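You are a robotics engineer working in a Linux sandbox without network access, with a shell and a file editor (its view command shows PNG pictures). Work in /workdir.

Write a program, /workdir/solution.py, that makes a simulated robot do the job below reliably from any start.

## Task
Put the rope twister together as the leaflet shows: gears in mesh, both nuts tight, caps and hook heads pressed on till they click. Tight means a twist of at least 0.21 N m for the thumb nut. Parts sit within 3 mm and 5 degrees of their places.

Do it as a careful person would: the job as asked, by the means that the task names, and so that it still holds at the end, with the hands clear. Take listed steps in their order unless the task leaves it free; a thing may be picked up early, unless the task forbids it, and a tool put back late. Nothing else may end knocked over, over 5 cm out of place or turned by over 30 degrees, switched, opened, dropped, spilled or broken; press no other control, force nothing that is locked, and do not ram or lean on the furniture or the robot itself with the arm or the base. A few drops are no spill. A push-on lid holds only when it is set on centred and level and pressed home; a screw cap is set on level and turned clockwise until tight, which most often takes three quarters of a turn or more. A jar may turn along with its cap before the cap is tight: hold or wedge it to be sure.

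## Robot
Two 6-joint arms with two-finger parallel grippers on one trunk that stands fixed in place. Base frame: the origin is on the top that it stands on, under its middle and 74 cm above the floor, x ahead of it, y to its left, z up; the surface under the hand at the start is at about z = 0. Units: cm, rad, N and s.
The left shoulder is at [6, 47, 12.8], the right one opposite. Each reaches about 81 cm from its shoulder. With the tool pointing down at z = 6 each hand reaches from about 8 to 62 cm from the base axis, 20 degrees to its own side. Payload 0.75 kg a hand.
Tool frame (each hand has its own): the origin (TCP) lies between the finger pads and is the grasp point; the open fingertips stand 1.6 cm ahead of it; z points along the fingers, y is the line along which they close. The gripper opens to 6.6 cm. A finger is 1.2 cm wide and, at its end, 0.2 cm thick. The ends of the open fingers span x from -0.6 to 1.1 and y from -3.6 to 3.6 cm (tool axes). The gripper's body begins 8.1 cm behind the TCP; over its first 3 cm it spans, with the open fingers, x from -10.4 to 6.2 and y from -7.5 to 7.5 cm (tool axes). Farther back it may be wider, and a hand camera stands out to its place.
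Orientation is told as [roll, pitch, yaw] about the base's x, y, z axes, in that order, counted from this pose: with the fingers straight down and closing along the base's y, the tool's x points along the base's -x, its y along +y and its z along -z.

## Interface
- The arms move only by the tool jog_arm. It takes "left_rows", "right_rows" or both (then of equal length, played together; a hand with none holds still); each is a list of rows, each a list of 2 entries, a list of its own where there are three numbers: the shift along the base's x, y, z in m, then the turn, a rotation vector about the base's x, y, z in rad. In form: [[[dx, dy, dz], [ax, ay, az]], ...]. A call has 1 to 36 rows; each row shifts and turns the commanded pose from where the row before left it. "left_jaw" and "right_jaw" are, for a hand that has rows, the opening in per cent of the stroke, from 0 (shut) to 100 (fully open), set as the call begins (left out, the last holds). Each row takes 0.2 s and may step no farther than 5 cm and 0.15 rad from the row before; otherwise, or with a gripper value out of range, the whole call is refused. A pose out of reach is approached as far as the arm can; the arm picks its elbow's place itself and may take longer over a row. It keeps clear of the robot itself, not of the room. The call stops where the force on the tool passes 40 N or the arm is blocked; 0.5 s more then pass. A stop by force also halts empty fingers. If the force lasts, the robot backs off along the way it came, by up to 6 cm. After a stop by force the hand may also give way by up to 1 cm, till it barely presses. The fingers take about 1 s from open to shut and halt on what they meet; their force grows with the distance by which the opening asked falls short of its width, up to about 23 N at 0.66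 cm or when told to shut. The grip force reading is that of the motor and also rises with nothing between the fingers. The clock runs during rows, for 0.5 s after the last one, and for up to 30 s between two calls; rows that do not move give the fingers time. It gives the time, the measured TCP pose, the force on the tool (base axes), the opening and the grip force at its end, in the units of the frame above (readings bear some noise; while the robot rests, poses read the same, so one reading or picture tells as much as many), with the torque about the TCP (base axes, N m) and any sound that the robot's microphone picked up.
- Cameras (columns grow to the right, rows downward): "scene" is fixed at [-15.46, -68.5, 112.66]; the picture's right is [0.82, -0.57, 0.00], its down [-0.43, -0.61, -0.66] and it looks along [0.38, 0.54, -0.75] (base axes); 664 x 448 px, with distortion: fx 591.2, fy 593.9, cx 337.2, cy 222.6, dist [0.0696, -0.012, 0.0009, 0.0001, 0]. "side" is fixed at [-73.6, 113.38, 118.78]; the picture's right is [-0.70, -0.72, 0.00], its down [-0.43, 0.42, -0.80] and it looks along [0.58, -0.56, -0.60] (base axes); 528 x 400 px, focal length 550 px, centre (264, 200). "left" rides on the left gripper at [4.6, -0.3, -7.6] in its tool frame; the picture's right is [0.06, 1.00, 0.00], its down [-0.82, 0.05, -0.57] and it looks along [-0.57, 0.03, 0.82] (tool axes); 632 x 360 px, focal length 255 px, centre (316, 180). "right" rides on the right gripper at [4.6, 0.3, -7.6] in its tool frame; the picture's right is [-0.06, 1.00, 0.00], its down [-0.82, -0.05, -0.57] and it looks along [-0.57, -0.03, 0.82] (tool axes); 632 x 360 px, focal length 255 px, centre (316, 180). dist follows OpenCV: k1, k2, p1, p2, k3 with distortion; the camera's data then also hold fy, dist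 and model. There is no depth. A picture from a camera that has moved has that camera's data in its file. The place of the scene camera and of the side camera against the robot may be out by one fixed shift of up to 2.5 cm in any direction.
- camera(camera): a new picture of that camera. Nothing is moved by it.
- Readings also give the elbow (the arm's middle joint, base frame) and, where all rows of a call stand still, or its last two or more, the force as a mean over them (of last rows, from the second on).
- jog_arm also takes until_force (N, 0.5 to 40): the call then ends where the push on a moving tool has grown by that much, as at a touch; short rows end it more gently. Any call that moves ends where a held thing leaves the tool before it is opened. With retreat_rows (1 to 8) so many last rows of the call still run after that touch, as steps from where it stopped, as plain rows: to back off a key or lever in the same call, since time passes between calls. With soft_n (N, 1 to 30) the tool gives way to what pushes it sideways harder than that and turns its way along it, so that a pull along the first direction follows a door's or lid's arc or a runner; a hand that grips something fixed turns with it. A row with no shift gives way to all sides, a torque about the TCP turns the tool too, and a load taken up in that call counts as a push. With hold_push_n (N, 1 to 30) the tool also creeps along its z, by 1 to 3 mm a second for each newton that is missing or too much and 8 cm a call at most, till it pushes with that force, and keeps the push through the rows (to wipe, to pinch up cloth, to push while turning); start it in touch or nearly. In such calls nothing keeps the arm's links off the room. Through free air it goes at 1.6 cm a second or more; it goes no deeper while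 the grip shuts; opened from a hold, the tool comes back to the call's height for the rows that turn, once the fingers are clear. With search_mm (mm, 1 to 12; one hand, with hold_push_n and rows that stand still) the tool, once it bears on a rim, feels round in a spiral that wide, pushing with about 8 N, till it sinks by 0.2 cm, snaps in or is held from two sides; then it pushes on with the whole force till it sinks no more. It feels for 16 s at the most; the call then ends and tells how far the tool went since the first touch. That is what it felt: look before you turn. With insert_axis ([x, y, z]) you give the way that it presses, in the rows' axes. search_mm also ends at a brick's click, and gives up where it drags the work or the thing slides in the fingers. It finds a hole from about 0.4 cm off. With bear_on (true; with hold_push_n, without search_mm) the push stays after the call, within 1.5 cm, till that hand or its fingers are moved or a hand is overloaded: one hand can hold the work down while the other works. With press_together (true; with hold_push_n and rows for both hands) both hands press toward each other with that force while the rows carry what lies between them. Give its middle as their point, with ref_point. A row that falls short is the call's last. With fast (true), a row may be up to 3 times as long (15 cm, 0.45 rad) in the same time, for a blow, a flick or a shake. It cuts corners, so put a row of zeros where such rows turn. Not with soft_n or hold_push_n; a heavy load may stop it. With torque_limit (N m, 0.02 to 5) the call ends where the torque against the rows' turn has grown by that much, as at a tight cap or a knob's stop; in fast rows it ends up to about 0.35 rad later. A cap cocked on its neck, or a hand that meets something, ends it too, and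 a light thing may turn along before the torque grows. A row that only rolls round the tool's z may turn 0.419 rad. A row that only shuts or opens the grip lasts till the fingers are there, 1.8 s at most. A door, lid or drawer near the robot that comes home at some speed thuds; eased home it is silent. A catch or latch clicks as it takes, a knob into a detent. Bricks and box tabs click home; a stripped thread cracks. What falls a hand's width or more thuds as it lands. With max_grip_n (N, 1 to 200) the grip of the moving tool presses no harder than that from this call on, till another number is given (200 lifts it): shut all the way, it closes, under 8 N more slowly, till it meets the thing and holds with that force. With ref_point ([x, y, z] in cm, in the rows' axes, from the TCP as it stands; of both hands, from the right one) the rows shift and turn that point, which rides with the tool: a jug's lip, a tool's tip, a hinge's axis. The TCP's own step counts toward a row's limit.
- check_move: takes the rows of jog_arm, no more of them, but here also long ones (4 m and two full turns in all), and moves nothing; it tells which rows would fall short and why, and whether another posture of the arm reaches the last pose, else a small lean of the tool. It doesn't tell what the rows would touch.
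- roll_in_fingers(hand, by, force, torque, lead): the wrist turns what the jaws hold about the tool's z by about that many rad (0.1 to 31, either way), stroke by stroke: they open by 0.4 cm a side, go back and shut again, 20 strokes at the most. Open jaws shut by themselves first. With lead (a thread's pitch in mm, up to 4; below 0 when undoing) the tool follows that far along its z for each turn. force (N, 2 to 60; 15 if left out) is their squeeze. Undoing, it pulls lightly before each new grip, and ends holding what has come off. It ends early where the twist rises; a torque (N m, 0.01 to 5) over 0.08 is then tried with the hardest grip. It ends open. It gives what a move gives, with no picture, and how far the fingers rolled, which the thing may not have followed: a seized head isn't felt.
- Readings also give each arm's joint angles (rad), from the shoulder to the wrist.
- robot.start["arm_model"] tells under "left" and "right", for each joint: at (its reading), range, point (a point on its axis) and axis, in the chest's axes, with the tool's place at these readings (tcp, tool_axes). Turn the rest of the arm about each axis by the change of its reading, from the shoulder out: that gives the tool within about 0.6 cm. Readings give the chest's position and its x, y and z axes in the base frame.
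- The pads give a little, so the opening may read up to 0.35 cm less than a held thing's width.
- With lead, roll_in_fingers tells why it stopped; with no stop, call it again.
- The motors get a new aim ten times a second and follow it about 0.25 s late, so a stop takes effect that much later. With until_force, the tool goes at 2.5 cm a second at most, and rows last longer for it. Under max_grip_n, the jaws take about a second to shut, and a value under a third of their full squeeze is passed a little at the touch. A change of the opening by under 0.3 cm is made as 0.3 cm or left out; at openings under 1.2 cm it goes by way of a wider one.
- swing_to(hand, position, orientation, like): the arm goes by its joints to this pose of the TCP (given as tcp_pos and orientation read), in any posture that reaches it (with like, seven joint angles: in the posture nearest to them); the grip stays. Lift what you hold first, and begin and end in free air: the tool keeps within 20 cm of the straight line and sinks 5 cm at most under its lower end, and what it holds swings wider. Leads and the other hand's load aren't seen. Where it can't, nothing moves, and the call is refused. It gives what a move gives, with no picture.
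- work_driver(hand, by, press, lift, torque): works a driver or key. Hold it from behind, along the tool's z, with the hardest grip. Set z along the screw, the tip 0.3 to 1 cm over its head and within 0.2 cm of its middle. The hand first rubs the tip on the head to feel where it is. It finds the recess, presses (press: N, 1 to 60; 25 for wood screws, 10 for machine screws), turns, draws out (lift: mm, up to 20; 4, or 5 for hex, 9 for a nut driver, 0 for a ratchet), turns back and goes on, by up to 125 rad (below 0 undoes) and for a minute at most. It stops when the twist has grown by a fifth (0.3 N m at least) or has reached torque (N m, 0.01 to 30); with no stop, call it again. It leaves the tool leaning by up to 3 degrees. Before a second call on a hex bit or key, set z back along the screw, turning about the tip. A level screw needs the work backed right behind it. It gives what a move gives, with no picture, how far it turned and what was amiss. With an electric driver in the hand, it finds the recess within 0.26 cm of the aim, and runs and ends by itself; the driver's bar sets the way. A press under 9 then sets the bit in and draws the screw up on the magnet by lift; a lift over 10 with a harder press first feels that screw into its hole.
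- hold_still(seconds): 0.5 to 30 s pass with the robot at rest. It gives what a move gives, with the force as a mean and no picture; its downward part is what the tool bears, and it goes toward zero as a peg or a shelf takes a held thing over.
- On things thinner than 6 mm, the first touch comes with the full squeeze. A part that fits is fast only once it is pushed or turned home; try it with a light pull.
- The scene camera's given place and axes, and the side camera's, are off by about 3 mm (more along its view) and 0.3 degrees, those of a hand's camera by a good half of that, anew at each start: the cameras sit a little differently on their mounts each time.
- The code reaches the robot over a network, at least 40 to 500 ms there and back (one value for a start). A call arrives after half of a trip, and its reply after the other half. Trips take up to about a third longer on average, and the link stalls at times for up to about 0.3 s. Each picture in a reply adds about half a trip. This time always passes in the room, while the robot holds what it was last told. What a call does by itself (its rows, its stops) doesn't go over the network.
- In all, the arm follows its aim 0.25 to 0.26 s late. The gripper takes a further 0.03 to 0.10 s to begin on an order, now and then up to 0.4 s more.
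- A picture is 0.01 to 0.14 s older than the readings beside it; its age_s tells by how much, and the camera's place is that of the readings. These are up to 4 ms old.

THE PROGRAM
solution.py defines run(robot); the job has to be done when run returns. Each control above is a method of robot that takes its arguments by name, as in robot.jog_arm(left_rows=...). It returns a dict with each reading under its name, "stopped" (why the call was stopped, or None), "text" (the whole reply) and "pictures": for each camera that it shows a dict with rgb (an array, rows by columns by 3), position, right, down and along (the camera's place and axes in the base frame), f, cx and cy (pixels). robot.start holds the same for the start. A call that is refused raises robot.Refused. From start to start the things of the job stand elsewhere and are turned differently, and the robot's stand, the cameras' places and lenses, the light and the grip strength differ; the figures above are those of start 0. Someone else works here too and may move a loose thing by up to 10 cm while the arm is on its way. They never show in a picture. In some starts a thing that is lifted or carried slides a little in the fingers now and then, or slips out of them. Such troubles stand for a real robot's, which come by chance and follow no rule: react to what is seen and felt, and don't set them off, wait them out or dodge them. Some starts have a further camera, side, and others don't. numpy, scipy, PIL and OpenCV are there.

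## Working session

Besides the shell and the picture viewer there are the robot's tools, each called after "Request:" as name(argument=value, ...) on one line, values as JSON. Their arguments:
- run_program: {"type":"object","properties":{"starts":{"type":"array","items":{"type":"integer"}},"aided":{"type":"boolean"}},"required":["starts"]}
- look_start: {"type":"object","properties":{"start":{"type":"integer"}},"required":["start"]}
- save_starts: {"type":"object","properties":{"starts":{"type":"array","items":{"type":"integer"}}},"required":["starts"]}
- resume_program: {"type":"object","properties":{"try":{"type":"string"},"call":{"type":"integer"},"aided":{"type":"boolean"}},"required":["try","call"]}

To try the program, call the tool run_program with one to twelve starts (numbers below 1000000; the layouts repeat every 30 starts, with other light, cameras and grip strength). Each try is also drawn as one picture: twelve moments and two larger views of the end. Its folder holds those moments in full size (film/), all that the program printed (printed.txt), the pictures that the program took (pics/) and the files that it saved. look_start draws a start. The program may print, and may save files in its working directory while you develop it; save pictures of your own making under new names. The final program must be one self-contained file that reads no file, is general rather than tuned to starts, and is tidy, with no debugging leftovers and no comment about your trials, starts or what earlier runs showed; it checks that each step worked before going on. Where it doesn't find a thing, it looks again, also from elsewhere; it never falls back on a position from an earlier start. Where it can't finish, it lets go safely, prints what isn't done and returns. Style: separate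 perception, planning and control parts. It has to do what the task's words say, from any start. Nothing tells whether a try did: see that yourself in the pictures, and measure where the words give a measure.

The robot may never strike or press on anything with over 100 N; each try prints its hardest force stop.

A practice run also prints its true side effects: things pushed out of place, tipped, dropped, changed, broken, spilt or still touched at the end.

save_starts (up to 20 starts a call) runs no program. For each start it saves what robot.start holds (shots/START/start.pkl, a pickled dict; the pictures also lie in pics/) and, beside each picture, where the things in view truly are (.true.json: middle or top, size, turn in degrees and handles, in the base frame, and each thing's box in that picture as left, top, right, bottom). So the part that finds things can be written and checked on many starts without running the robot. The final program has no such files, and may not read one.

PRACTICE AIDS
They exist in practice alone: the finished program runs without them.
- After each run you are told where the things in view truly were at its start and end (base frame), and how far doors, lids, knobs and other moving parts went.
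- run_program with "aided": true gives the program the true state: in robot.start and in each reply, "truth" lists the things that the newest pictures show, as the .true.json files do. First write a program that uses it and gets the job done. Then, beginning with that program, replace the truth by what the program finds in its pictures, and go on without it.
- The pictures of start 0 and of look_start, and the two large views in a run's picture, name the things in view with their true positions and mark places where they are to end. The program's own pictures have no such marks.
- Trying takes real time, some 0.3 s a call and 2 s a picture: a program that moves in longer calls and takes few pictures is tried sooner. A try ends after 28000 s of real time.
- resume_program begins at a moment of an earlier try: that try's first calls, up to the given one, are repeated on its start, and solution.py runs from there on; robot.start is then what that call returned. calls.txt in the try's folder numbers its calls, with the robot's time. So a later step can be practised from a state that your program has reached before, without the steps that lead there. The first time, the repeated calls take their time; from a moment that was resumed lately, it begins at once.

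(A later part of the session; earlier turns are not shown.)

View /tmp/v.png

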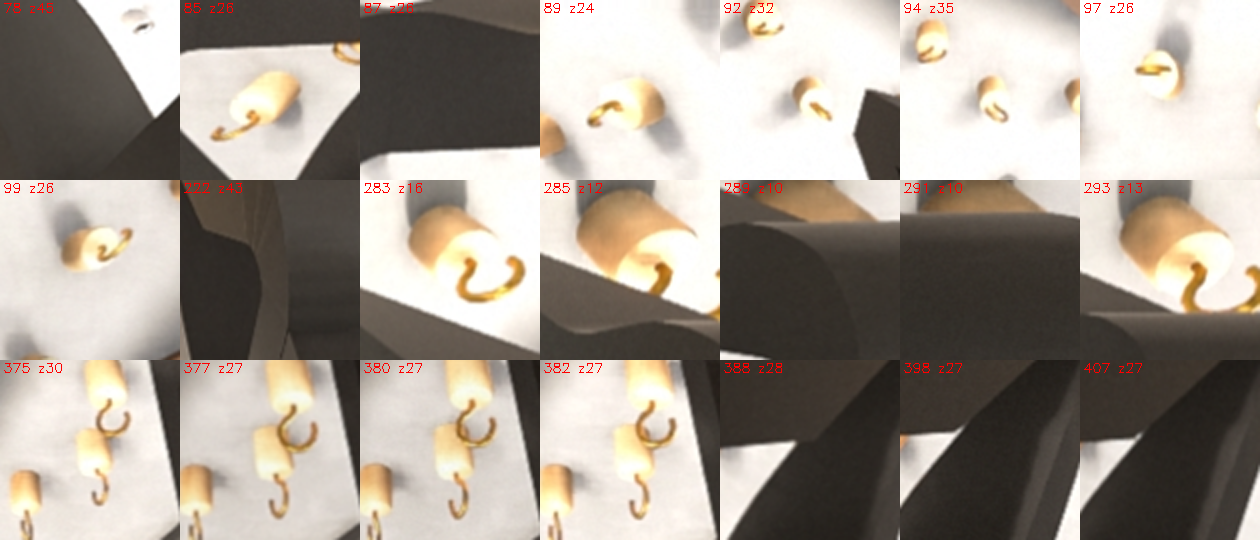

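```bash
cd /workdir; wc -l src/*; cmp solution.py fallback_045.py.txt && echo same
```

```text
   115 src/a_geometry.py
   296 src/b_models.py
   223 src/c_edges.py
   208 src/d_arm_model.py
   156 src/e_bench.py
   135 src/f_parts.py
   136 src/g_watch.py
   108 src/g_xstray.py
   407 src/h_plan.py
   193 src/m_arm.py
   461 src/p_control.py
  2438 total
same
```

```bash
cd /workdir; cat src/f_parts.py
```

```text
# ======================================================================================
# Perception: the parts that stand on the table
# ======================================================================================

class TableMap:
    """How little each spot of the table looks like bare table, as voted by several pictures."""

    CELL, CORNER, SIZE = 0.25, np.array([-6.0, -36.0]), (332, 384)
    XY = CORNER + CELL * np.moveaxis(np.indices(SIZE), 0, -1)

    def __init__(self, pictures, base):
        self.on_base = self.inside(base, BASE_OUTLINE[0] - 0.3, BASE_OUTLINE[2] + 0.3)
        votes, self.seen = np.zeros(self.SIZE), np.zeros(self.SIZE)
        for picture in pictures:
            odd, weight = self.vote(picture)
            votes, self.seen = votes + odd * weight, self.seen + weight
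        self.odd = (votes / (self.seen + 0.02)).astype(np.float32)

    @classmethod
    def inside(cls, frame, low, high):
        """Which cells lie in a rectangle that is given in a frame."""
        local = (cls.XY - frame[:2, 3]) @ frame[:2, :2]
        return np.all((local > low) & (local < high), axis=-1)

    @classmethod
    def within(cls, centre, radius):
        return np.linalg.norm(cls.XY - centre, axis=-1) < radius

    @classmethod
    def cells(cls, xy):
        index = np.rint(np.clip((xy - cls.CORNER) / cls.CELL, 0, np.array(cls.SIZE) - 1)).astype(int)
        return index[..., 0], index[..., 1]

    def vote(self, picture):
        points = np.c_[self.XY.reshape(-1, 2), np.full(self.on_base.size, 0.6)]
        weight = picture.quality(points).reshape(self.SIZE)
        if np.sum(weight[~self.on_base] > 0.1) < 100:
            return 0.0, 0.0
        pixels = picture.pixels(points).reshape(*self.SIZE, 2)
        colour = np.log(picture.smooth + 15)
        light = colour.mean(axis=2)
        chroma = picture.sample(pixels, colour - light[..., None])
        chroma -= np.median(chroma[(weight > 0.1) & ~self.on_base], axis=0)
        levels = np.clip((light - 2.7) * 87, 0, 255).astype(np.uint8)
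        contrast = cv2.morphologyEx(cv2.absdiff(levels, cv2.medianBlur(levels, 51)), cv2.MORPH_CLOSE, np.ones((5, 5)))
        odd = np.maximum(np.linalg.norm(chroma, axis=2) / 0.1, picture.sample(pixels, contrast) / 10) - 0.45
        return np.clip(odd, 0, 1), weight

    def contrast(self, within, around):
        """By how much the cells under one mask stand out from those under another, at each cell."""
        kernel = (within / within.sum() - around / around.sum()).astype(np.float32)
        return cv2.filter2D(self.odd, -1, kernel, borderType=cv2.BORDER_CONSTANT)

    def spots(self, inner, outer):
        """The middles of whatever looks like a ring or disc with these radii, clearest first."""
        span = int((outer + 2.2) / self.CELL)
        radius = self.CELL * np.hypot(*np.mgrid[-span:span + 1, -span:span + 1])
        around = (radius > outer + 1.0) & (radius < outer + 2.0) | (radius < inner - 0.8)
        score = self.contrast((radius >= inner) & (radius <= outer), around)
        peaks = (score >= cv2.dilate(score, np.ones((span + 1,) * 2, np.uint8))) & (score > 0.3) & ~self.on_base
        return self.XY[peaks][np.argsort(-score[peaks])]

    def find_leaflet(self):
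        """The frame at the middle of the leaflet's foot, with x pointing into it, or None."""
        span = int((LEAFLET_WIDTH / 2 + 4) / self.CELL)
        offsets = self.CELL * np.moveaxis(np.mgrid[-span:span + 1, -span:span + 1], 0, -1)
        found = []
        for yaw in np.linspace(-0.15, 0.15, 11):
            depth, aside = np.moveaxis(offsets @ turn(UP * yaw)[:2, :2], -1, 0)
            beyond = np.maximum(-depth, np.abs(aside) - LEAFLET_WIDTH / 2)
            near = depth < 6
            score = self.contrast(near & (beyond < 0.3) & (beyond > -0.7), near & (beyond > 1.2) & (beyond < 2.5))
            score[self.on_base] = 0
            found.append((score.max(), upright(*self.XY.reshape(-1, 2)[score.argmax()], 0, yaw)))
        score, frame = max(found, key=lambda trial: trial[0])
        return frame if score > 0.45 else None


SIZE_CLASSES = (((3.7, 6.7), (HORSESHOE,)),
                ((0.0, 3.4), (CENTRE_GEAR, CRANK_GEAR)),
                ((0.0, 1.0), (SMALL_GEAR, NUT, HOOK, SPACER, CAP)))


def best_views(pictures, xy, radius, count):
    """The pictures that show most of a disc on the table best."""
    rim = np.c_[xy + polar(radius, np.arange(12) * np.pi / 6), np.ones(12)]
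    qualities = [picture.quality(rim) for picture in pictures]
    merits = [q.mean() * np.mean(q > 0) ** 3 * (np.mean(q > 0) > 0.45) for q in qualities]
    return [pictures[i] for i in np.argsort(merits)[::-1][:count] if merits[i] > 0.02]


def has_tone(kind, picture, placed):
    """Whether the top of a part that stands there has its kind's colour."""
    angles = np.arange(16) * np.pi / 8
    top, table = (np.median(np.log(np.maximum(picture.sample(picture.pixels(apply(
        placed, np.c_[polar(radius, angles), np.full(16, z)]))[None])[0], 0) + 15), axis=0)
        for radius, z in ((0.36 * kind.width, kind.shape.height), (kind.shape.radius + 1.2, 0)))
    change = top - table
    return all(low < value < high for value, (low, high) in zip((change.mean(), change[0] - change[2]), kind.tone))


def recognise(kinds, views, xy, blockers):
    """The score and the thing that explain best what stands near a spot."""
    def scored(kind, picture, guess, reach, yaws):
        found = search_near(kind, picture, guess, reach, yaws, blockers)
        if found is None:
            return 0.0, guess
        return found[0].support - 0.25 * (not has_tone(kind, picture, found[1])), found[1]

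    first = [(*scored(kind, views[0], upright(*xy), 1.4, yaw_trials(kind)), kind) for kind in kinds]
    results = []
    for score, placed, kind in sorted(first, key=lambda trial: -trial[0])[:2]:
        standing = upright(*placed[:2, 3], 0, yaw_of(placed))
        others = [scored(kind, view, standing, 0.5, [0.0])[0] for view in views[1:] if score > 0.35]
        results.append((np.mean([score, max(others, default=score - 0.05)]), Thing(kind, standing)))
    return max(results, key=lambda result: result[0])


def find_parts(pictures, table, bench, wanted):
    """The parts that the pictures show standing on the table, as many of each kind as are wanted at most."""
    found = []
    for (inner, outer), kinds in SIZE_CLASSES:
        for xy in table.spots(inner, outer):
            sure = [thing.kind for score, thing in found if score > 0.8]
            if all(sure.count(kind) >= wanted[kind] for kind in kinds):
                break
            views = best_views(pictures, xy, outer + 0.6, 3)
            if views and bench.is_free(xy) and not any(thing.covers(xy, 0.6) for _, thing in found):
                score, thing = recognise(kinds, views, xy, bench.blockers)
                if score > 0.66 and not any(other.covers(thing.xy, 0.6) for _, other in found):
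                    found.append((score, thing))
    found.sort(key=lambda result: -result[0])
    return [thing for kind in KINDS for thing in [thing for _, thing in found if thing.kind is kind][:wanted[kind]]]
```

```bash
cd /workdir; cat src/p_control.py
```

```text
# ======================================================================================
# Control: handling things
# ======================================================================================

class Handler:
    """Finds the parts, picks them up and sets them down, with one arm at work at a time."""

    SPOTS, PICKS = 5, 8
    SURE, LIKELY = 0.5, 0.35

    def __init__(self, robot):
        self.fitter, self.helper = Arm(robot, "left"), Arm(robot, "right")
        self.bench = Bench()
        self.working, self.surveys, self.outdated = None, 0, True

    def look(self, arm):
        picture = arm.look()
        held = [(arm.load.kind.bulk, inverse(arm.load.mount) @ arm.load.pose)] if arm.load else []
        self.bench.sight_base(arm.calibration, picture, held)
        return picture

    def move(self, arm, goal, opening=None):
        if self.working not in (None, arm):
            self.park(self.working)
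        self.working = arm
        arm.travel(plan_route(arm, pulled_in(arm, goal), Room(self.bench)), opening=opening)

    def park(self, arm):
        self.move(arm, PARKS[arm.hand])
        self.working = None

    def find_mount(self, arm):
        for turned in (0.0, -0.8, 0.8):
            arm.travel([FINGER_VIEWS[arm.hand] @ upright(0, 0, 0, turned)])
            pictures = []
            for opening in (1.2, 3.0, arm.STROKE):
                arm.grip(opening)
                pictures.append(arm.look())
            if arm.calibration.learn_mount(pictures):
                return
        raise Trouble(f"the {arm.hand} camera does not show its fingers")

    def find_base(self, arm):
        for spot in BASE_SEARCH:
            arm.travel([viewpoint(arm, np.array(spot), 32, 0.6, 2.5)])
            if self.bench.find_base(arm.calibration, arm.look()):
                return
        raise Trouble("the base is not to be seen")

    def calibrate(self, arm):
        """Learns an arm's errors from pictures of the base, and returns these."""
        self.find_mount(arm)
        if self.bench.base is None:
            self.find_base(arm)
        pictures = []
        for view in BASE_VIEWS[arm.hand]:
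            tool = viewpoint(arm, apply(self.bench.base, [2, 0, 0]), *view)
            if arm.calibration.solve(tool) is not None:
                arm.travel([tool])
                pictures.append(self.look(arm))
        if arm.calibration.count < 3:
            raise Trouble(f"the {arm.hand} camera cannot make out the base")
        if arm is self.fitter:
            self.bench.base = arm.calibration.anchor() @ self.bench.base
        arm.travel([pulled_in(arm, raised(arm.tool, 6)), PARKS[arm.hand]])
        return [(arm, picture) for picture in pictures]

    def prepare(self):
        self.helper.travel([PARKS[self.helper.hand]])
        self.survey(self.calibrate(self.fitter) + self.calibrate(self.helper))

    def survey(self, taken=()):
        """Looks the whole table over for the parts that are still to be fitted."""
        bench, taken = self.bench, list(taken)
        for arm in (self.helper, self.fitter):
            for tool in survey_poses(arm, bench, Room(bench), self.surveys):
                self.move(arm, tool, arm.STROKE)
                taken.append((arm, self.look(arm)))
        for arm, picture in taken:
            arm.calibration.locate(picture)
        bench.take_stock([picture for _, picture in taken],
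                         [arm.calibration.footing() for arm in (self.fitter, self.helper)])
        self.surveys, self.outdated = self.surveys + 1, False

    def look_round(self, point):
        """Close pictures of a point from several sides, by the arm that can take more of them."""
        room, pictures = Room(self.bench), []
        arm = max(self.fitter, self.helper, key=lambda arm: len(close_poses(arm, point, room)))
        for tool in close_poses(arm, point, room):
            self.move(arm, tool, arm.STROKE)
            pictures.append(self.look(arm))
        return pictures

    def look_round_base(self):
        return self.look_round(apply(self.bench.base, [2, 0, 1.5]))

    def confirm(self, thing):
        """Looks closely at a part that seems to stand in a new place: it may be upside down, or no part at all."""
        pictures = self.look_round(thing.middle)
        if len(pictures) > 1:
            self.bench.loose.remove(thing)
            if find := StraySearch(pictures, self.bench).on_table(thing.xy):
                self.bench.add_loose(find.thing)

    def examine(self, xy, host=None):
        """Looks closely at a spot, and notes a missing part that surely lies there. Returns the doubtful finds."""
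        pictures = self.look_round(np.r_[xy, 1.0]) if self.bench.missing() else []
        find = StraySearch(pictures, self.bench).on_table(xy, host) if pictures else None
        if find and find.sureness > self.SURE:
            self.bench.add_loose(find.thing)
        return [find] if find and self.LIKELY < find.sureness <= self.SURE else []

    def search(self):
        """Surveys the table anew, and looks closely at what has changed on it, at the base and at the other parts.

        A doubtful find on the table counts only if its part turns up nowhere else."""
        bench, former, doubtful = self.bench, [thing for thing in self.bench.loose if thing.stands], []
        self.survey()
        for newcomer in [thing for thing in bench.loose if not thing.is_among(former)]:
            self.confirm(newcomer)
        bench.map_ground()
        for xy in bench.strange_spots()[:self.SPOTS]:
            if not bench.accounts_for(xy):
                doubtful += self.examine(xy)
        pictures = self.look_round_base()
        while bench.missing() and (find := StraySearch(pictures, bench).on_base()):
            bench.add_loose(find.thing)
        for host in bench.hosts()[:self.SPOTS]:
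            doubtful += self.examine(host.xy, host)
        for find in sorted(doubtful, key=lambda find: -find.evidence):
            if find.thing.kind in bench.missing() and not bench.overlaps(find.thing):
                bench.add_loose(find.thing)
        if all(thing.stands for thing in bench.loose):
            for gear in knocked_gears(pictures, bench):
                bench.fitted.remove(gear)
                self.outdated = True

    def lose(self, thing=None):
        if thing in self.bench.loose:
            self.bench.loose.remove(thing)
        self.outdated = True
        return Trouble("a part is not where it should be")

    def watch_load(self, arm):
        """Takes a picture, and makes sure of the part in the fingers and of how it sits."""
        picture = self.look(arm)
        if not arm.holds(arm.load.width) or not arm.load.follow(picture):
            raise self.lose()
        if arm.load.precarious:
            raise Trouble(f"the {arm.load.kind.name} has slid in the fingers")
        return picture

    def pick(self, grasp):
        """Picks a part up. Returns False, with nothing touched, if it has moved so that the grasp is in doubt."""
        thing, arm, kind = grasp.thing, grasp.arm, grasp.thing.kind
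        planned, clear = thing.pose, grasp.depth
        self.move(arm, raised(grasp.tool, clear + 4), grasp.opening)
        if not find_again(thing, self.look(arm), 3.0 if thing.stands else 0.9, self.bench.blockers):
            raise self.lose(thing)
        if norm(difference(thing.pose, planned) * (1, 1, 0, 0, 0, 4)) > 1.2:
            return False
        arm.run_in(raised(grasp.tool, clear))
        above = self.look(arm)
        if not find_again(thing, above, 0.8, self.bench.blockers):
            raise self.lose(thing)
        if arm.miss(raised(grasp.tool, clear)) > 0.15:
            arm.settle(raised(grasp.tool, clear), 0.15)
        stopped = arm.descend(grasp.tool)
        fit, thing.pose = fit_pose(kind, [above, self.look(arm)], thing.pose, (0.3, 0.3, 0.1, 0.003, 0.003, 0.1),
                                   (4, 3, 2, 1.5, 1.5), self.bench.blockers)
        if fit.support < 0.35:
            raise self.lose(thing)
        if stopped or norm(difference(grasp.tool, arm.tool)[:3] * (1, 1, 1.5)) > 0.6:
            raise Trouble(f"the fingers did not get round the {kind.name}")
        if arm.touches:
            arm.rise(0.1)
        arm.grip(0)
        if not arm.holds(grasp.width):
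            raise Trouble(f"the fingers did not close on the {kind.name}")
        picture = self.look(arm)
        held = inverse(arm.tool) @ pinched(thing, arm.tool, picture)
        arm.load = Load(kind, grasp.width, held, picture, arm.calibration.mount())
        self.bench.loose.remove(thing)
        escape = plan_escape(thing, arm, Room(self.bench))
        if escape.any():
            arm.glide(escape)
        arm.rise(4)
        self.watch_load(arm)
        return True

    def let_go(self, arm, height=5.0):
        arm.relax()
        arm.grip(arm.opening + RELEASE_MARGIN + 0.15)
        arm.load = None
        arm.rise(height)

    def set_down(self, arm, spot):
        """Sets the held part on a spot, as upright as the hand can. In any doubt it is left to the next search."""
        kind = arm.load.kind

        def rest():
            return spot @ resting(kind, inverse(arm.load.pose))
        self.move(arm, raised(rest(), 4) @ inverse(arm.load.pose))
        with suppress(Trouble):
            self.watch_load(arm)
        arm.run_in(raised(rest(), 1.2) @ inverse(arm.load.pose))
        if arm.sink((arm.held - rest())[2, 3] + 0.25) or (arm.held - rest())[2, 3] > 0.7:
            self.bench.bare &= ~TableMap.within(spot[:2, 3], 6)
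            self.outdated = True
            raise Trouble("something lies on the spot")
        self.outdated |= not Thing(kind, rest()).stands
        if not self.outdated:
            self.bench.loose.append(Thing(kind, upright(*arm.held[:2, 3], 0, yaw_of(arm.held))))
        self.let_go(arm)

    def fetch(self, seat, shunned):
        """Gets a part for a seat into the fitting hand, by way of a free spot if it lies awkwardly."""
        for _ in range(self.PICKS):
            if self.outdated or not any(thing.kind is seat.kind for thing in self.bench.loose):
                self.search()
            if open_seats(self.bench)[0] is not seat:
                raise Trouble("a gear has come off its pin")
            grasp = plan_next(seat, self.fitter, self.helper, self.bench, shunned)
            if grasp is None:
                self.outdated = True
                raise Unavailable(f"no {seat.kind.name} is to be seen within reach")
            fallen = not grasp.thing.stands
            try:
                picked = self.pick(grasp)
            except Trouble:
                shunned += [grasp.tool] * (fallen or not self.outdated)
                raise
            finally:
                self.outdated |= fallen
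            if picked and grasp.spot is None:
                return
            if picked:
                self.set_down(grasp.arm, grasp.spot)
        raise Trouble(f"the {seat.kind.name} could not be brought to the fitting hand")

    def free_hand(self):
        """Leaves the working hand open and in the air, and what it held on the table."""
        arm = self.working
        if arm is None:
            return
        arm.relax()
        self.outdated |= arm.load is not None
        if arm.load and arm.holds(arm.load.width):
            with suppress(Trouble):
                arm.rise(5)
                kind, hold = arm.load.kind, inverse(arm.load.pose)
                spot = plan_spot(kind, arm, hold, arm.tool[:2, 3], self.fitter, self.bench, Room(self.bench))[1]
                if spot is not None:
                    return self.set_down(arm, spot)
        self.let_go(arm)


# ======================================================================================
# Control: the assembly
# ======================================================================================

class Assembler(Handler):
    """Puts the parts on their seats and fastens them."""

    STEPS, NUT_STEPS, SEARCHES, REPAIRS = 10, 28, 5, 8
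    FEELERS = ((0, 0), (0, 0), (0.12, 0), (-0.12, 0), (0, 0.12), (0, -0.12))
    ROLL, NUT_OPENING, TIGHT, FIRM = 2.8, 4.5, 0.27, 0.33
    FIRM_PUSH, HARDEST_PUSH = 18.0, 27.0

    def height(self):
        """The height of the held part's foot over the base's top."""
        return self.fitter.held[2, 3] - BASE_TOP

    def aim(self, seat, former=None):
        """The pose on its seat for the part as it is held now, turned like a former aim if there is one."""
        if former is not None and seat.kind.teeth and seat.kind is not CENTRE_GEAR:
            yaws = seat_yaws(seat, self.bench)
            return seat_pose(seat, self.bench, yaws[np.argmin(np.abs(wrap(yaws - yaw_of(former))))])
        target = former
        if target is None:
            target = plan_seating(seat, inverse(self.fitter.load.pose), self.fitter, self.bench, Room(self.bench))
        if target is None:
            raise Trouble(f"the {seat.kind.name} sits too badly in the fingers")
        return target

    def line_up(self, seat, target, feeler):
        """Brings the held part right over its pin, by sight. Returns the aim."""
        arm, held = self.fitter, self.fitter.load.pose
        for tries, gap in enumerate((1.5, 0.5, 0.5, 0.5, 0.5, 0.5)):
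            over = upright(*feeler, seat.entry - seat.home + gap)
            arm.run_in(over @ target @ inverse(arm.load.pose))
            picture = self.watch_load(arm)
            if tilt_of(inverse(held) @ arm.load.pose) > 0.35:
                raise Trouble(f"the {seat.kind.name} has swung round in the fingers")
            if seat.kind in (SMALL_GEAR, CRANK_GEAR):
                follow_turn(self.bench.fitted_one(CENTRE_GEAR), picture, arm.load, self.bench)
            target = self.aim(seat, target)
            error = difference(over @ target, arm.held)
            if tries and max(norm(error[:2]), 4 * norm(error[3:])) < 0.06 + 0.015 * tries:
                break
        return target

    def lower(self, seat):
        """Slides the held part down its pin in stages. Returns whether it went all the way.

        A nut takes so little of its stud that it has to go straight, too."""
        start = self.fitter.held
        stages = [level for level in (seat.entry - 0.8, 0.5 * bool(seat.kind.teeth)) if level > seat.rest + 0.4]
        for level, slack in [(level, 0.4) for level in stages] + [(seat.rest - 0.3, 0.55)]:
            if self.fitter.sink(self.height() - level) or self.height() > level + slack:
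                return False
        return seat.kind is not NUT or norm(difference(self.fitter.held, start)[:2]) < 0.18

    def put_on(self, seat, shunned):
        """Puts a part on its pin and lets go. Returns whether it needs no further fastening."""
        arm = self.fitter
        self.fetch(seat, shunned)
        arm.clicked, target = False, self.aim(seat)
        self.move(arm, raised(target, seat.entry - seat.home + 3.6) @ inverse(arm.load.pose))
        self.watch_load(arm)
        for feeler in self.FEELERS:
            target = self.line_up(seat, target, feeler)
            if self.lower(seat):
                break
            arm.relax()
            arm.rise(max(seat.entry + 1.5 - self.height(), 0.5))
        else:
            raise Trouble(f"the {seat.kind.name} does not go onto its pin")
        fast = seat.rest == seat.home or seat.kind is CAP and self.press()
        if seat.kind is NUT:
            arm.roll(-self.ROLL, 0.25, torque_limit=0.12)
        self.let_go(arm)
        return fast

    def press(self):
        """Pushes down harder and harder, and firmly even after a click. Returns whether the part has clicked."""
        arm = self.fitter
        for _ in range(12):
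            if arm.sink(0.5) or arm.push > (self.FIRM_PUSH if arm.clicked else self.HARDEST_PUSH):
                break
        return arm.clicked

    def press_on(self, seat, head, picture):
        """Presses a cap or a hook head home with the fingertips, which take a head's loop between them."""
        arm, top = self.fitter, head[2, 3] - BASE_TOP - seat.home + seat.kind.shape.height
        headings = loop_yaw(picture, head) + np.array([0, np.pi]) if seat.kind is HOOK else HEADINGS
        over = plan_hover(seat, top + 2.7, arm, self.bench, Room(self.bench), 1.5, headings)
        self.move(arm, raised(over, 2), 1.5)
        arm.settle(over, 0.1)
        arm.sink(2.3)
        arm.grip(0)
        clicked = arm.opening < 0.6 and self.press()
        arm.relax()
        arm.grip(1.5)
        arm.rise(4)
        return clicked

    def tighten(self):
        """Turns on in small steps, over a lobe if the fingers slip. Returns whether the nut bore a tight twist."""
        arm, borne = self.fitter, 0.0
        last = max(arm.command[5] - 0.85, -self.ROLL - 0.1)
        while borne < self.FIRM and arm.command[5] > last:
            before = arm.twist
            if arm.roll(arm.command[5] - 0.04, 0.02):
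                break
            borne = max(borne, (before + arm.twist) / 2)
        return borne >= self.TIGHT

    def screw_on(self, nut, stroke):
        """Turns a nut down its stud by one stroke of the wrist. Returns whether it is tight."""
        arm = self.fitter
        arm.roll(self.ROLL - 0.2 * (stroke % 3), 0.4, opening=self.NUT_OPENING)
        goal = hand_pose(nut[:3, 3] + UP * (NUT.grip[2] + 0.15 + GRIP_CENTRE[2]), heading_of(arm.tool))
        arm.settle(raised(goal, 2), 0.15)
        if not arm.descend(goal):
            arm.grip(0)
        if not arm.holds(NUT.width):
            raise Trouble("the fingers did not close on the thumb nut")
        tight = bool(arm.roll(-self.ROLL, 0.2, torque_limit=0.12)) and self.tighten()
        arm.relax()
        arm.grip(self.NUT_OPENING)
        arm.rise(5)
        return tight

    def inspect(self, seat):
        """The pose of the part on a seat's pin, or None if three views show none, and the last picture."""
        arm, lowest = self.fitter, seat_pose(seat, self.bench)
        for view in range(3):
            if view or self.working is not arm or not sees_from_above(arm, seat.kind, lowest):
                headings = HEADINGS[np.abs(wrap(HEADINGS - heading_of(arm.tool) - 2)) < 0.7] if view else HEADINGS
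                over = plan_hover(seat, seat.kind.top + 3, arm, self.bench, Room(self.bench), arm.STROKE, headings)
                self.move(arm, over, arm.STROKE)
            picture = self.look(arm)
            seen = find_on_pin(seat.kind, picture, lowest, seat.entry - seat.home, self.bench.blockers)
            if seen is not None:
                break
        return seen, picture

    def fell_on(self, seat):
        """Whether a part that went missing has landed on its pin, as seen from high above."""
        return seat.kind in self.bench.missing() and shows_on_pin(
            seat.kind, self.look_round_base(), seat_pose(seat, self.bench), seat.entry - seat.home, self.bench.blockers)

    def fill(self, seat):
        """Works on a seat until a picture shows its part home. A nut has to prove tight twice."""
        kind, seen, picture, shunned, troubles, proofs = seat.kind, None, None, [], [], 0
        for step in range(self.NUT_STEPS if kind is NUT else self.STEPS):
            if len(troubles) >= self.STEPS or Counter(map(type, troubles))[Unavailable] >= self.SEARCHES:
                break
            try:
                if seen is None:
                    fast = self.put_on(seat, shunned)
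                else:
                    fast = self.screw_on(seen, step) if kind is NUT else self.press_on(seat, seen, picture)
            except Trouble as trouble:
                fast = seat.rest == seat.home
                troubles.append(trouble)
                self.free_hand()
                if open_seats(self.bench)[0] is not seat:
                    return
                if seen is None and not self.fell_on(seat):
                    continue
            proofs = proofs + 1 if fast else 0
            seen, picture = self.inspect(seat)
            if seen is None:
                self.outdated = True
            elif proofs > (kind is NUT) and seen[2, 3] - BASE_TOP < seat.home + 0.33:
                return self.bench.fitted.append(Thing(kind, seat_pose(seat, self.bench, yaw_of(seen))))
            elif seat.rest == seat.home or seen[2, 3] - BASE_TOP > seat.rest + 0.6:
                self.bench.loose.append(Thing(kind, seen))
                seen = None
        raise Trouble(f"the {kind.name} would not go home" + (f" ({troubles[-1]})" if troubles else ""))

    def assemble(self):
        self.prepare()
        for _ in range(len(SEATS) + self.REPAIRS):
            if seats := open_seats(self.bench):
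                self.fill(seats[0])
        if open_seats(self.bench):
            raise Trouble("the gears do not stay on their pins")

    def withdraw(self):
        """Puts down whatever is held and takes the working hand away."""
        for _ in range(3):
            with suppress(Trouble):
                if self.working is not None:
                    self.free_hand()
                    self.park(self.working)


def run(robot):
    assembler = Assembler(robot)
    try:
        assembler.assemble()
    except Trouble as trouble:
        undone = [seat.kind.name for seat in open_seats(assembler.bench)]
        print(f"Stopped: {trouble}. Not fitted: {', '.join(undone)}.")
    finally:
        assembler.withdraw()
```

```bash
cd /workdir; cat src/e_bench.py src/g_xstray.py; cat /tmp/hk.py; ls runs/047_start325 runs/047_start325/pics | head -30
```

```text
# ======================================================================================
# Perception: the base and what is known of the table
# ======================================================================================

class Bench:
    """What is known of the table: the base, the loose parts and those that are fitted."""

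    def __init__(self):
        self.base = self.leaflet = self.table = self.fixtures = self.backdrop = None
        self.loose, self.fitted = [], []
        self.ground, self.bare = np.zeros(TableMap.SIZE), np.zeros(TableMap.SIZE, bool)

    def fitted_one(self, kind):
        return next(thing for thing in self.fitted if thing.kind is kind)

    def missing(self):
        """How many parts of each kind are neither fitted nor known to lie on the table."""
        known = [thing.kind for thing in self.loose + self.fitted]
        return Counter({kind: kind.count for kind in KINDS}) - Counter(known)

    def take_stock(self, pictures, feet):
        """Finds the loose parts and the obstacles anew."""
        self.table, self.loose = TableMap(pictures, self.base), []
        if self.leaflet is None:
            self.leaflet = self.table.find_leaflet()
        self.fixtures = fixture_heights(feet, self.leaflet)
        self.loose = find_parts(pictures, self.table, self, self.missing())
        self.map_ground()

    def map_ground(self):
        """Notes the heights of all that is no part: the fixtures and whatever else lies about."""
        parts = np.any([TableMap.within(thing.middle[:2], thing.kind.shape.radius + 1.8) for thing in self.loose] + [
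            TableMap.inside(self.base, BASE_OUTLINE[0] - 1.8, BASE_OUTLINE[2] + 1.8)], axis=0)
        odd = self.table.odd * ~parts
        if self.backdrop is None:
            self.backdrop = cv2.dilate(odd, np.ones((5, 5))) > 0.35
        clutter = cv2.morphologyEx((odd > 0.7).astype(np.uint8), cv2.MORPH_OPEN, np.ones((5, 5)))
        self.ground = np.maximum(self.fixtures, 2.5 * clutter)
        self.bare = (self.table.seen > 0.3) & (self.ground == 0)

    def add_loose(self, thing):
        self.loose.append(thing)
        self.map_ground()

    def accounts_for(self, xy):
        return any(thing.covers(xy, 1.5) for thing in self.loose)

    def overlaps(self, thing):
        """Whether a part would share its place with a loose one."""
        return any(other.kind.bulk.contains(apply(inverse(other.pose), [thing.middle]), 0.3)
                   or norm(other.middle - thing.middle) < 1.2 for other in self.loose)

    def strange_spots(self):
        """Where the table shows something that is no known part; what was not there at first comes first."""
        spots = [xy for xy in self.table.spots(0, 1) if self.is_free(xy, 1.0) and not self.accounts_for(xy)]
        return sorted(spots, key=lambda xy: self.backdrop[TableMap.cells(xy)])

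    def hosts(self):
        """The loose parts on or against which another may hide; those with the most around them come first."""
        odd = self.table.odd * ~self.table.on_base
        return sorted(self.loose, key=lambda thing: -odd[TableMap.within(thing.xy, thing.kind.shape.radius + 3)].sum())

    def is_free(self, xy, margin=0.0):
        """Whether a spot lies on this job's stretch of the table, away from the fixtures."""
        return (xy[0] > -2 and abs(xy[1] - self.base[1, 3]) <= WORK_SPAN
                and not self.fixtures[TableMap.cells(xy + polar(margin, np.arange(8) * np.pi / 4))].any())

    def blockers(self, picture, apart=None, base=True):
        to_camera = inverse(picture.pose)
        found = [(thing.kind.shape, to_camera @ thing.pose) for thing in self.fitted if thing is not apart]
        return found + [(BASE, to_camera @ self.base)] * base

    def find_base(self, calibration, picture):
        """Searches a picture from straight above for the base."""
        middle = picture.on_level([picture.lens[1:3] - (0, 50)], BASE_TOP)[0]
        trials = [inverse(picture.pose) @ upright(*middle, yaw) @ upright(-2, 0)
                  for yaw in np.radians(np.arange(0, 360, 5))]
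        fits = []
        for _, rough in sweep(picture, BASE, trials, 120, 4)[:6]:
            trials = [rough @ upright(0, 0, z, yaw) for z in (-1.5, 0, 1.5) for yaw in (-0.04, 0, 0.04)]
            fits.append(fit_base(picture, sweep(picture, BASE, trials, 8, 2)[0][1], 1.5, ()))
        fit, to_camera = max(fits, key=lambda found: found[0].support)
        if fit.support < 0.6:
            return False
        seen = picture.pose @ to_camera
        self.base = upright(*seen[:2, 3], BASE_TOP, yaw_of(seen))
        calibration.add_sighting(picture, fit.matches[0], self.base, to_camera)
        return True

    def sight_base(self, calibration, picture, held=()):
        """Corrects a picture's pose, and the calibration, by the base if the picture shows it."""
        to_camera = inverse(picture.pose) @ self.base
        blockers = self.blockers(picture, base=False) + list(held)
        if calibration.count < 4:
            trials = [to_camera @ upright(0, 0, z, yaw) for z in (-1, 0, 1) for yaw in np.linspace(-0.12, 0.12, 9)]
            found, doubt = sweep(picture, BASE, trials, 40 + 30 * (calibration.count == 0), 2, blockers), 1.0
        else:
            found, doubt = sweep(picture, BASE, [to_camera], 6, 1, blockers), 0.15
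        if not found:
            return False
        fit, to_camera = fit_base(picture, found[0][1], doubt, blockers)
        if fit.support < 0.55 or fit.amount < 40:
            return False
        calibration.add_sighting(picture, fit.matches[0], self.base, to_camera)
        calibration.locate(picture)
        return True


def fixture_heights(feet, leaflet):
    """A height map of the robot's trunk and feet, this job's leaflet and the next one's, and the wall behind them."""
    layers = [height * TableMap.within(np.mean(feet, axis=0) - TRUNK_SETBACK, radius) for radius, height in TRUNK]
    layers += [height * TableMap.within(foot, radius) for foot in feet for radius, height in ARM_FOOT]
    if leaflet is not None:
        depth, aside = np.moveaxis((TableMap.XY - leaflet[:2, 3]) @ leaflet[:2, :2], -1, 0)
        slope = np.clip(2 * np.ceil(LEAFLET_SLOPE * depth / 2), 0, LEAFLET_HEIGHT)
        layers += [slope * ((np.abs(aside) < LEAFLET_WIDTH / 2) | (aside < NEXT_LEAFLET)), 99.0 * (depth > WALL_DEPTH)]
    return np.max(layers, axis=0)


def fit_base(picture, to_camera, doubt, blockers):
    reaches = (8, 6, 4, 3, 2, 1.5) if doubt > 0.5 else (3, 2, 1.5, 1.5)
    fit = fit_edges([(picture, BASE, lambda x: nudge(x) @ to_camera, blockers)], np.zeros(6),
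                    np.repeat([doubt, doubt / 20], 3), reaches)
    return fit, nudge(fit.x) @ to_camera


def yaw_trials(kind):
    if not kind.period:
        return [0.0]
    return np.arange(0, kind.period, 0.2 / kind.shape.radius)


def fit_pose(kind, pictures, guess, spread, reaches, blockers=lambda picture: ()):
    """Refines a part's pose; the spread is that of its shift and its turn."""
    views = [(p, kind.shape, lambda x, eye=inverse(p.pose): eye @ nudged(guess, x), blockers(p)) for p in pictures]
    fit = fit_edges(views, np.zeros(6), spread, reaches)
    return fit, nudged(guess, fit.x)


def search_near(kind, picture, guess, reach, yaws, blockers=lambda picture: ()):
    """The best fit of a part that has the guess's height and tilt and is up to reach cm from it, or None."""
    scale = picture.lens[0] / norm(picture.pose[:3, 3] - guess[:3, 3])
    trials = [inverse(picture.pose) @ guess @ upright(0, 0, 0, yaw) for yaw in yaws]
    found = sweep(picture, kind.shape, trials, int(reach * scale) + 1, 1 + (reach * scale > 25), blockers(picture))
    fits = []
    for score, to_camera in found[:3]:
        if score < 0.93 * found[0][0]:
            break
        seen = picture.pose @ to_camera
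        foot = picture.on_level(picture.pixels([seen[:3, 3]]), guess[2, 3])[0]
        moved = pose(guess[:3, :3] @ turn(UP * yaw_of(inverse(guess) @ seen)), foot)
        fits.append(fit_pose(kind, [picture], moved, (0.5, 0.5, 0.12, 0.004, 0.004, 0.15), (4, 3, 2, 1.5, 1.5),
                             blockers))
    return max(fits, key=lambda found: found[0].support, default=None)


# ======================================================================================
# Perception: parts that have fallen
# ======================================================================================

def flipped(shape, placed):
    return placed @ pose(np.diag([1.0, -1.0, -1.0]), 2 * shape.middle)


@dataclass
class Find:
    """A part as some pictures seem to show it, with the weight of their evidence and how sure that is."""
    evidence: float
    sureness: float
    thing: Thing


class StraySearch:
    """Finds a part that has fallen, in any posture, by the edges that the known things do not explain."""

    SAMPLES, CANDIDATES, REACH = 70, 10, 2.75

    def __init__(self, pictures, bench):
        self.pictures, self.bench = pictures, bench
        fresh = [self.unexplained(picture) for picture in pictures]
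        self.maps = {slack: [spread_out(maps, slack) for maps in fresh] for slack in (1, 3)}

    def known(self, picture):
        loose = [(thing.kind.shape, inverse(picture.pose) @ thing.pose) for thing in self.bench.loose]
        return self.bench.blockers(picture) + loose

    def unexplained(self, picture):
        maps, known = picture.edge_maps((0, 0), picture.open.shape[::-1]), self.known(picture)
        explained = np.zeros(maps.shape, np.uint8)
        for i, (shape, to_camera) in enumerate(known):
            _, pixels, normals, _, _ = visible_edges(picture, shape, to_camera, known[:i] + known[i + 1:])
            columns, rows = np.rint(pixels).astype(int).T
            explained[(direction_of(normals) + np.arange(-2, 3)[:, None]) % 8, rows, columns] = 1
        return maps * [cv2.dilate(mask, np.ones((5, 5), np.uint8)) == 0 for mask in explained]

    def slide(self, shape, placed, offsets, slack):
        """The best score of a pose that is moved by each of the offsets, and the moved pose."""
        total, centres = 0.0, apply(placed, shape.middle) + np.vstack([np.zeros(3), offsets])
        for picture, maps in zip(self.pictures, self.maps[slack]):
            to_camera, seen_from = inverse(picture.pose) @ placed, apply(inverse(picture.pose), centres)
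            points, tangents, _ = shape.edges(inverse(to_camera)[:3, 3])
            chosen = slice(None, None, len(points) // self.SAMPLES + 1)
            pixels, ahead = (picture.project(apply(to_camera, (points + k * tangents)[chosen])) for k in (0, 0.01))
            middles, scales = picture.project(seen_from), seen_from[0, 2] / np.maximum(seen_from[1:, 2:], 3)
            columns, rows = (np.clip(middles[1:, k, None] + 0.5 + scales * (pixels[:, k] - middles[0, k]), 0, size - 1)
                             .astype(int) for k, size in enumerate(maps.shape[:0:-1]))
            total += maps[direction_of((ahead - pixels)[:, ::-1] * (1, -1)), rows, columns].mean(axis=1)
        return total.max() / len(self.pictures), upright(*offsets[total.argmax()]) @ placed

    def rough(self, shape, spots, heights):
        """The likeliest poses near the spots, with the shape's lowest point at one of the heights."""
        offsets, found = grid(*[np.linspace(-self.REACH, self.REACH, 12)] * 2, heights - heights.mean()), []
        for i, tilt in enumerate(np.arccos(np.linspace(1, -1, int(150 + 40 * shape.radius)))):
            placed = shape.grounded(turn([*polar(tilt, 2.4 * i), 0]))
            found += [self.slide(shape, upright(*spot, heights.mean()) @ placed, offsets, 3) for spot in spots]
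        likeliest = []
        for _, placed in sorted(found, key=lambda trial: -trial[0]):
            if len(likeliest) < self.CANDIDATES and all(
                    norm(apply(placed - other, shape.middle)) > 1 or abs(placed[:3, 2] @ other[:3, 2]) < 0.9
                    for other in likeliest):
                likeliest.append(placed)
        return likeliest

    def refine(self, kind, placed):
        """The best fit near a rough pose: its weight of evidence, how sure it is, and the pose."""
        for reach, slack, reaches in ((0.6, 3, (6, 5, 4)), (0.5, 1, (5, 4, 3, 2)), (0.25, 1, (3, 2, 1.5, 1.5))):
            offsets = grid(*[np.linspace(-reach, reach, 5)] * 3)
            trials = [self.slide(kind.shape, placed @ upright(0, 0, 0, yaw), offsets, slack)
                      for yaw in yaw_trials(kind)]
            fit, placed = fit_pose(kind, self.pictures, max(trials, key=lambda trial: trial[0])[1],
                                   np.repeat([0.4, 0.2], 3), reaches, self.known)
        sureness = fit.support * self.slide(kind.shape, placed, np.zeros((1, 3)), 1)[0]
        return sureness * np.sqrt(fit.amount), sureness, placed

    def find(self, kind, spots, heights):
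        """The likeliest part of a kind near the spots."""
        figure, shape, known = kind.figure, kind.figure.shape, self.bench.loose + self.bench.fitted
        fits = [self.refine(figure, placed) for placed in self.rough(shape, spots, heights)]
        fits.append(self.refine(figure, flipped(shape, max(fits, key=lambda fit: fit[0])[2])))
        evidence, sureness, placed = max(fits, key=lambda fit: fit[0] * (not Thing(kind, fit[2]).is_among(known)))
        if kind in (SPACER, HORSESHOE) and placed[2, 2] < 0:
            placed = flipped(shape, placed)
        if Thing(kind, placed).stands:
            placed = upright(*placed[:2, 3], 0, yaw_of(placed))
        return Find(evidence, sureness, Thing(kind, placed))

    @staticmethod
    def likeliest(finds, least):
        return max((find for find in finds if find.sureness > least), key=lambda find: find.evidence, default=None)

    def on_table(self, xy, host=None):
        """The missing part that seems to lie at a spot, or on or against the part that stands there, or None."""
        finds, heights = [], np.arange(0, host.kind.end + 0.3, 0.5) if host else np.zeros(1)
        for kind in self.bench.missing():
            steps = np.arange(np.ceil((kind.shape.radius + (host.kind.shape.radius if host else 0)) / self.REACH))
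            finds.append(self.find(kind, xy + 2 * self.REACH * (grid(steps, steps) - steps.mean()), heights))
        return self.likeliest(finds, 0.27)

    def on_base(self):
        """A missing part that seems to lie on the base, or None."""
        spots = apply(self.bench.base, grid([-6, 0, 6, 11], [-5.5, 0, 5.5], [0]))[:, :2]
        return self.likeliest([self.find(kind, spots, np.arange(1.3, 7, 0.5)) for kind in self.bench.missing()], 0.2)
import glob,json,numpy as np,cv2,sys
run=sys.argv[1]; P=np.array(eval(sys.argv[2])); lo,hi=int(sys.argv[3]),int(sys.argv[4])
fs=sorted((int(f.split('/')[-1].split('_')[0]),f) for f in glob.glob('/workdir/runs/%s/pics/*.json'%run)); T=[]
for k,f in fs:
    if not lo<=k<=hi or 'scene' in f or 'side' in f: continue
    j=json.load(open(f)); d=P-j['position']; z=d@j['along']
    u,v=j['cx']+j['f']*(d@j['right'])/z,j['cy']+j['f']*(d@j['down'])/z
    if z>0 and 10<u<622 and 10<v<350:
        im=cv2.getRectSubPix(cv2.imread(f[:-4]+'png'),(90,90),(u,v)); im=cv2.resize(im,None,fx=2,fy=2,interpolation=cv2.INTER_CUBIC); cv2.putText(im,'%d z%d'%(k,z),(3,12),0,.45,(0,0,255),1); T.append(im)
T=T[:21]
while len(T)%7: T.append(T[0]*0)
cv2.imwrite('/tmp/v.png',np.vstack([np.hstack(T[i:i+7]) for i in range(0,len(T),7)]))
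runs/047_start325:
calls.txt
film
film.png
pics
printed.txt
solution.py

runs/047_start325/pics:
000_left.json
000_left.png
000_right.json
000_right.png
000_scene.json
000_scene.png
000_side.json
000_side.png
005_left.json
005_left.png
007_left.json
007_left.png
009_left.json
009_left.png
012_left.json
012_left.png
015_left.json
015_left.png
017_left.json
017_left.png
020_left.json
```

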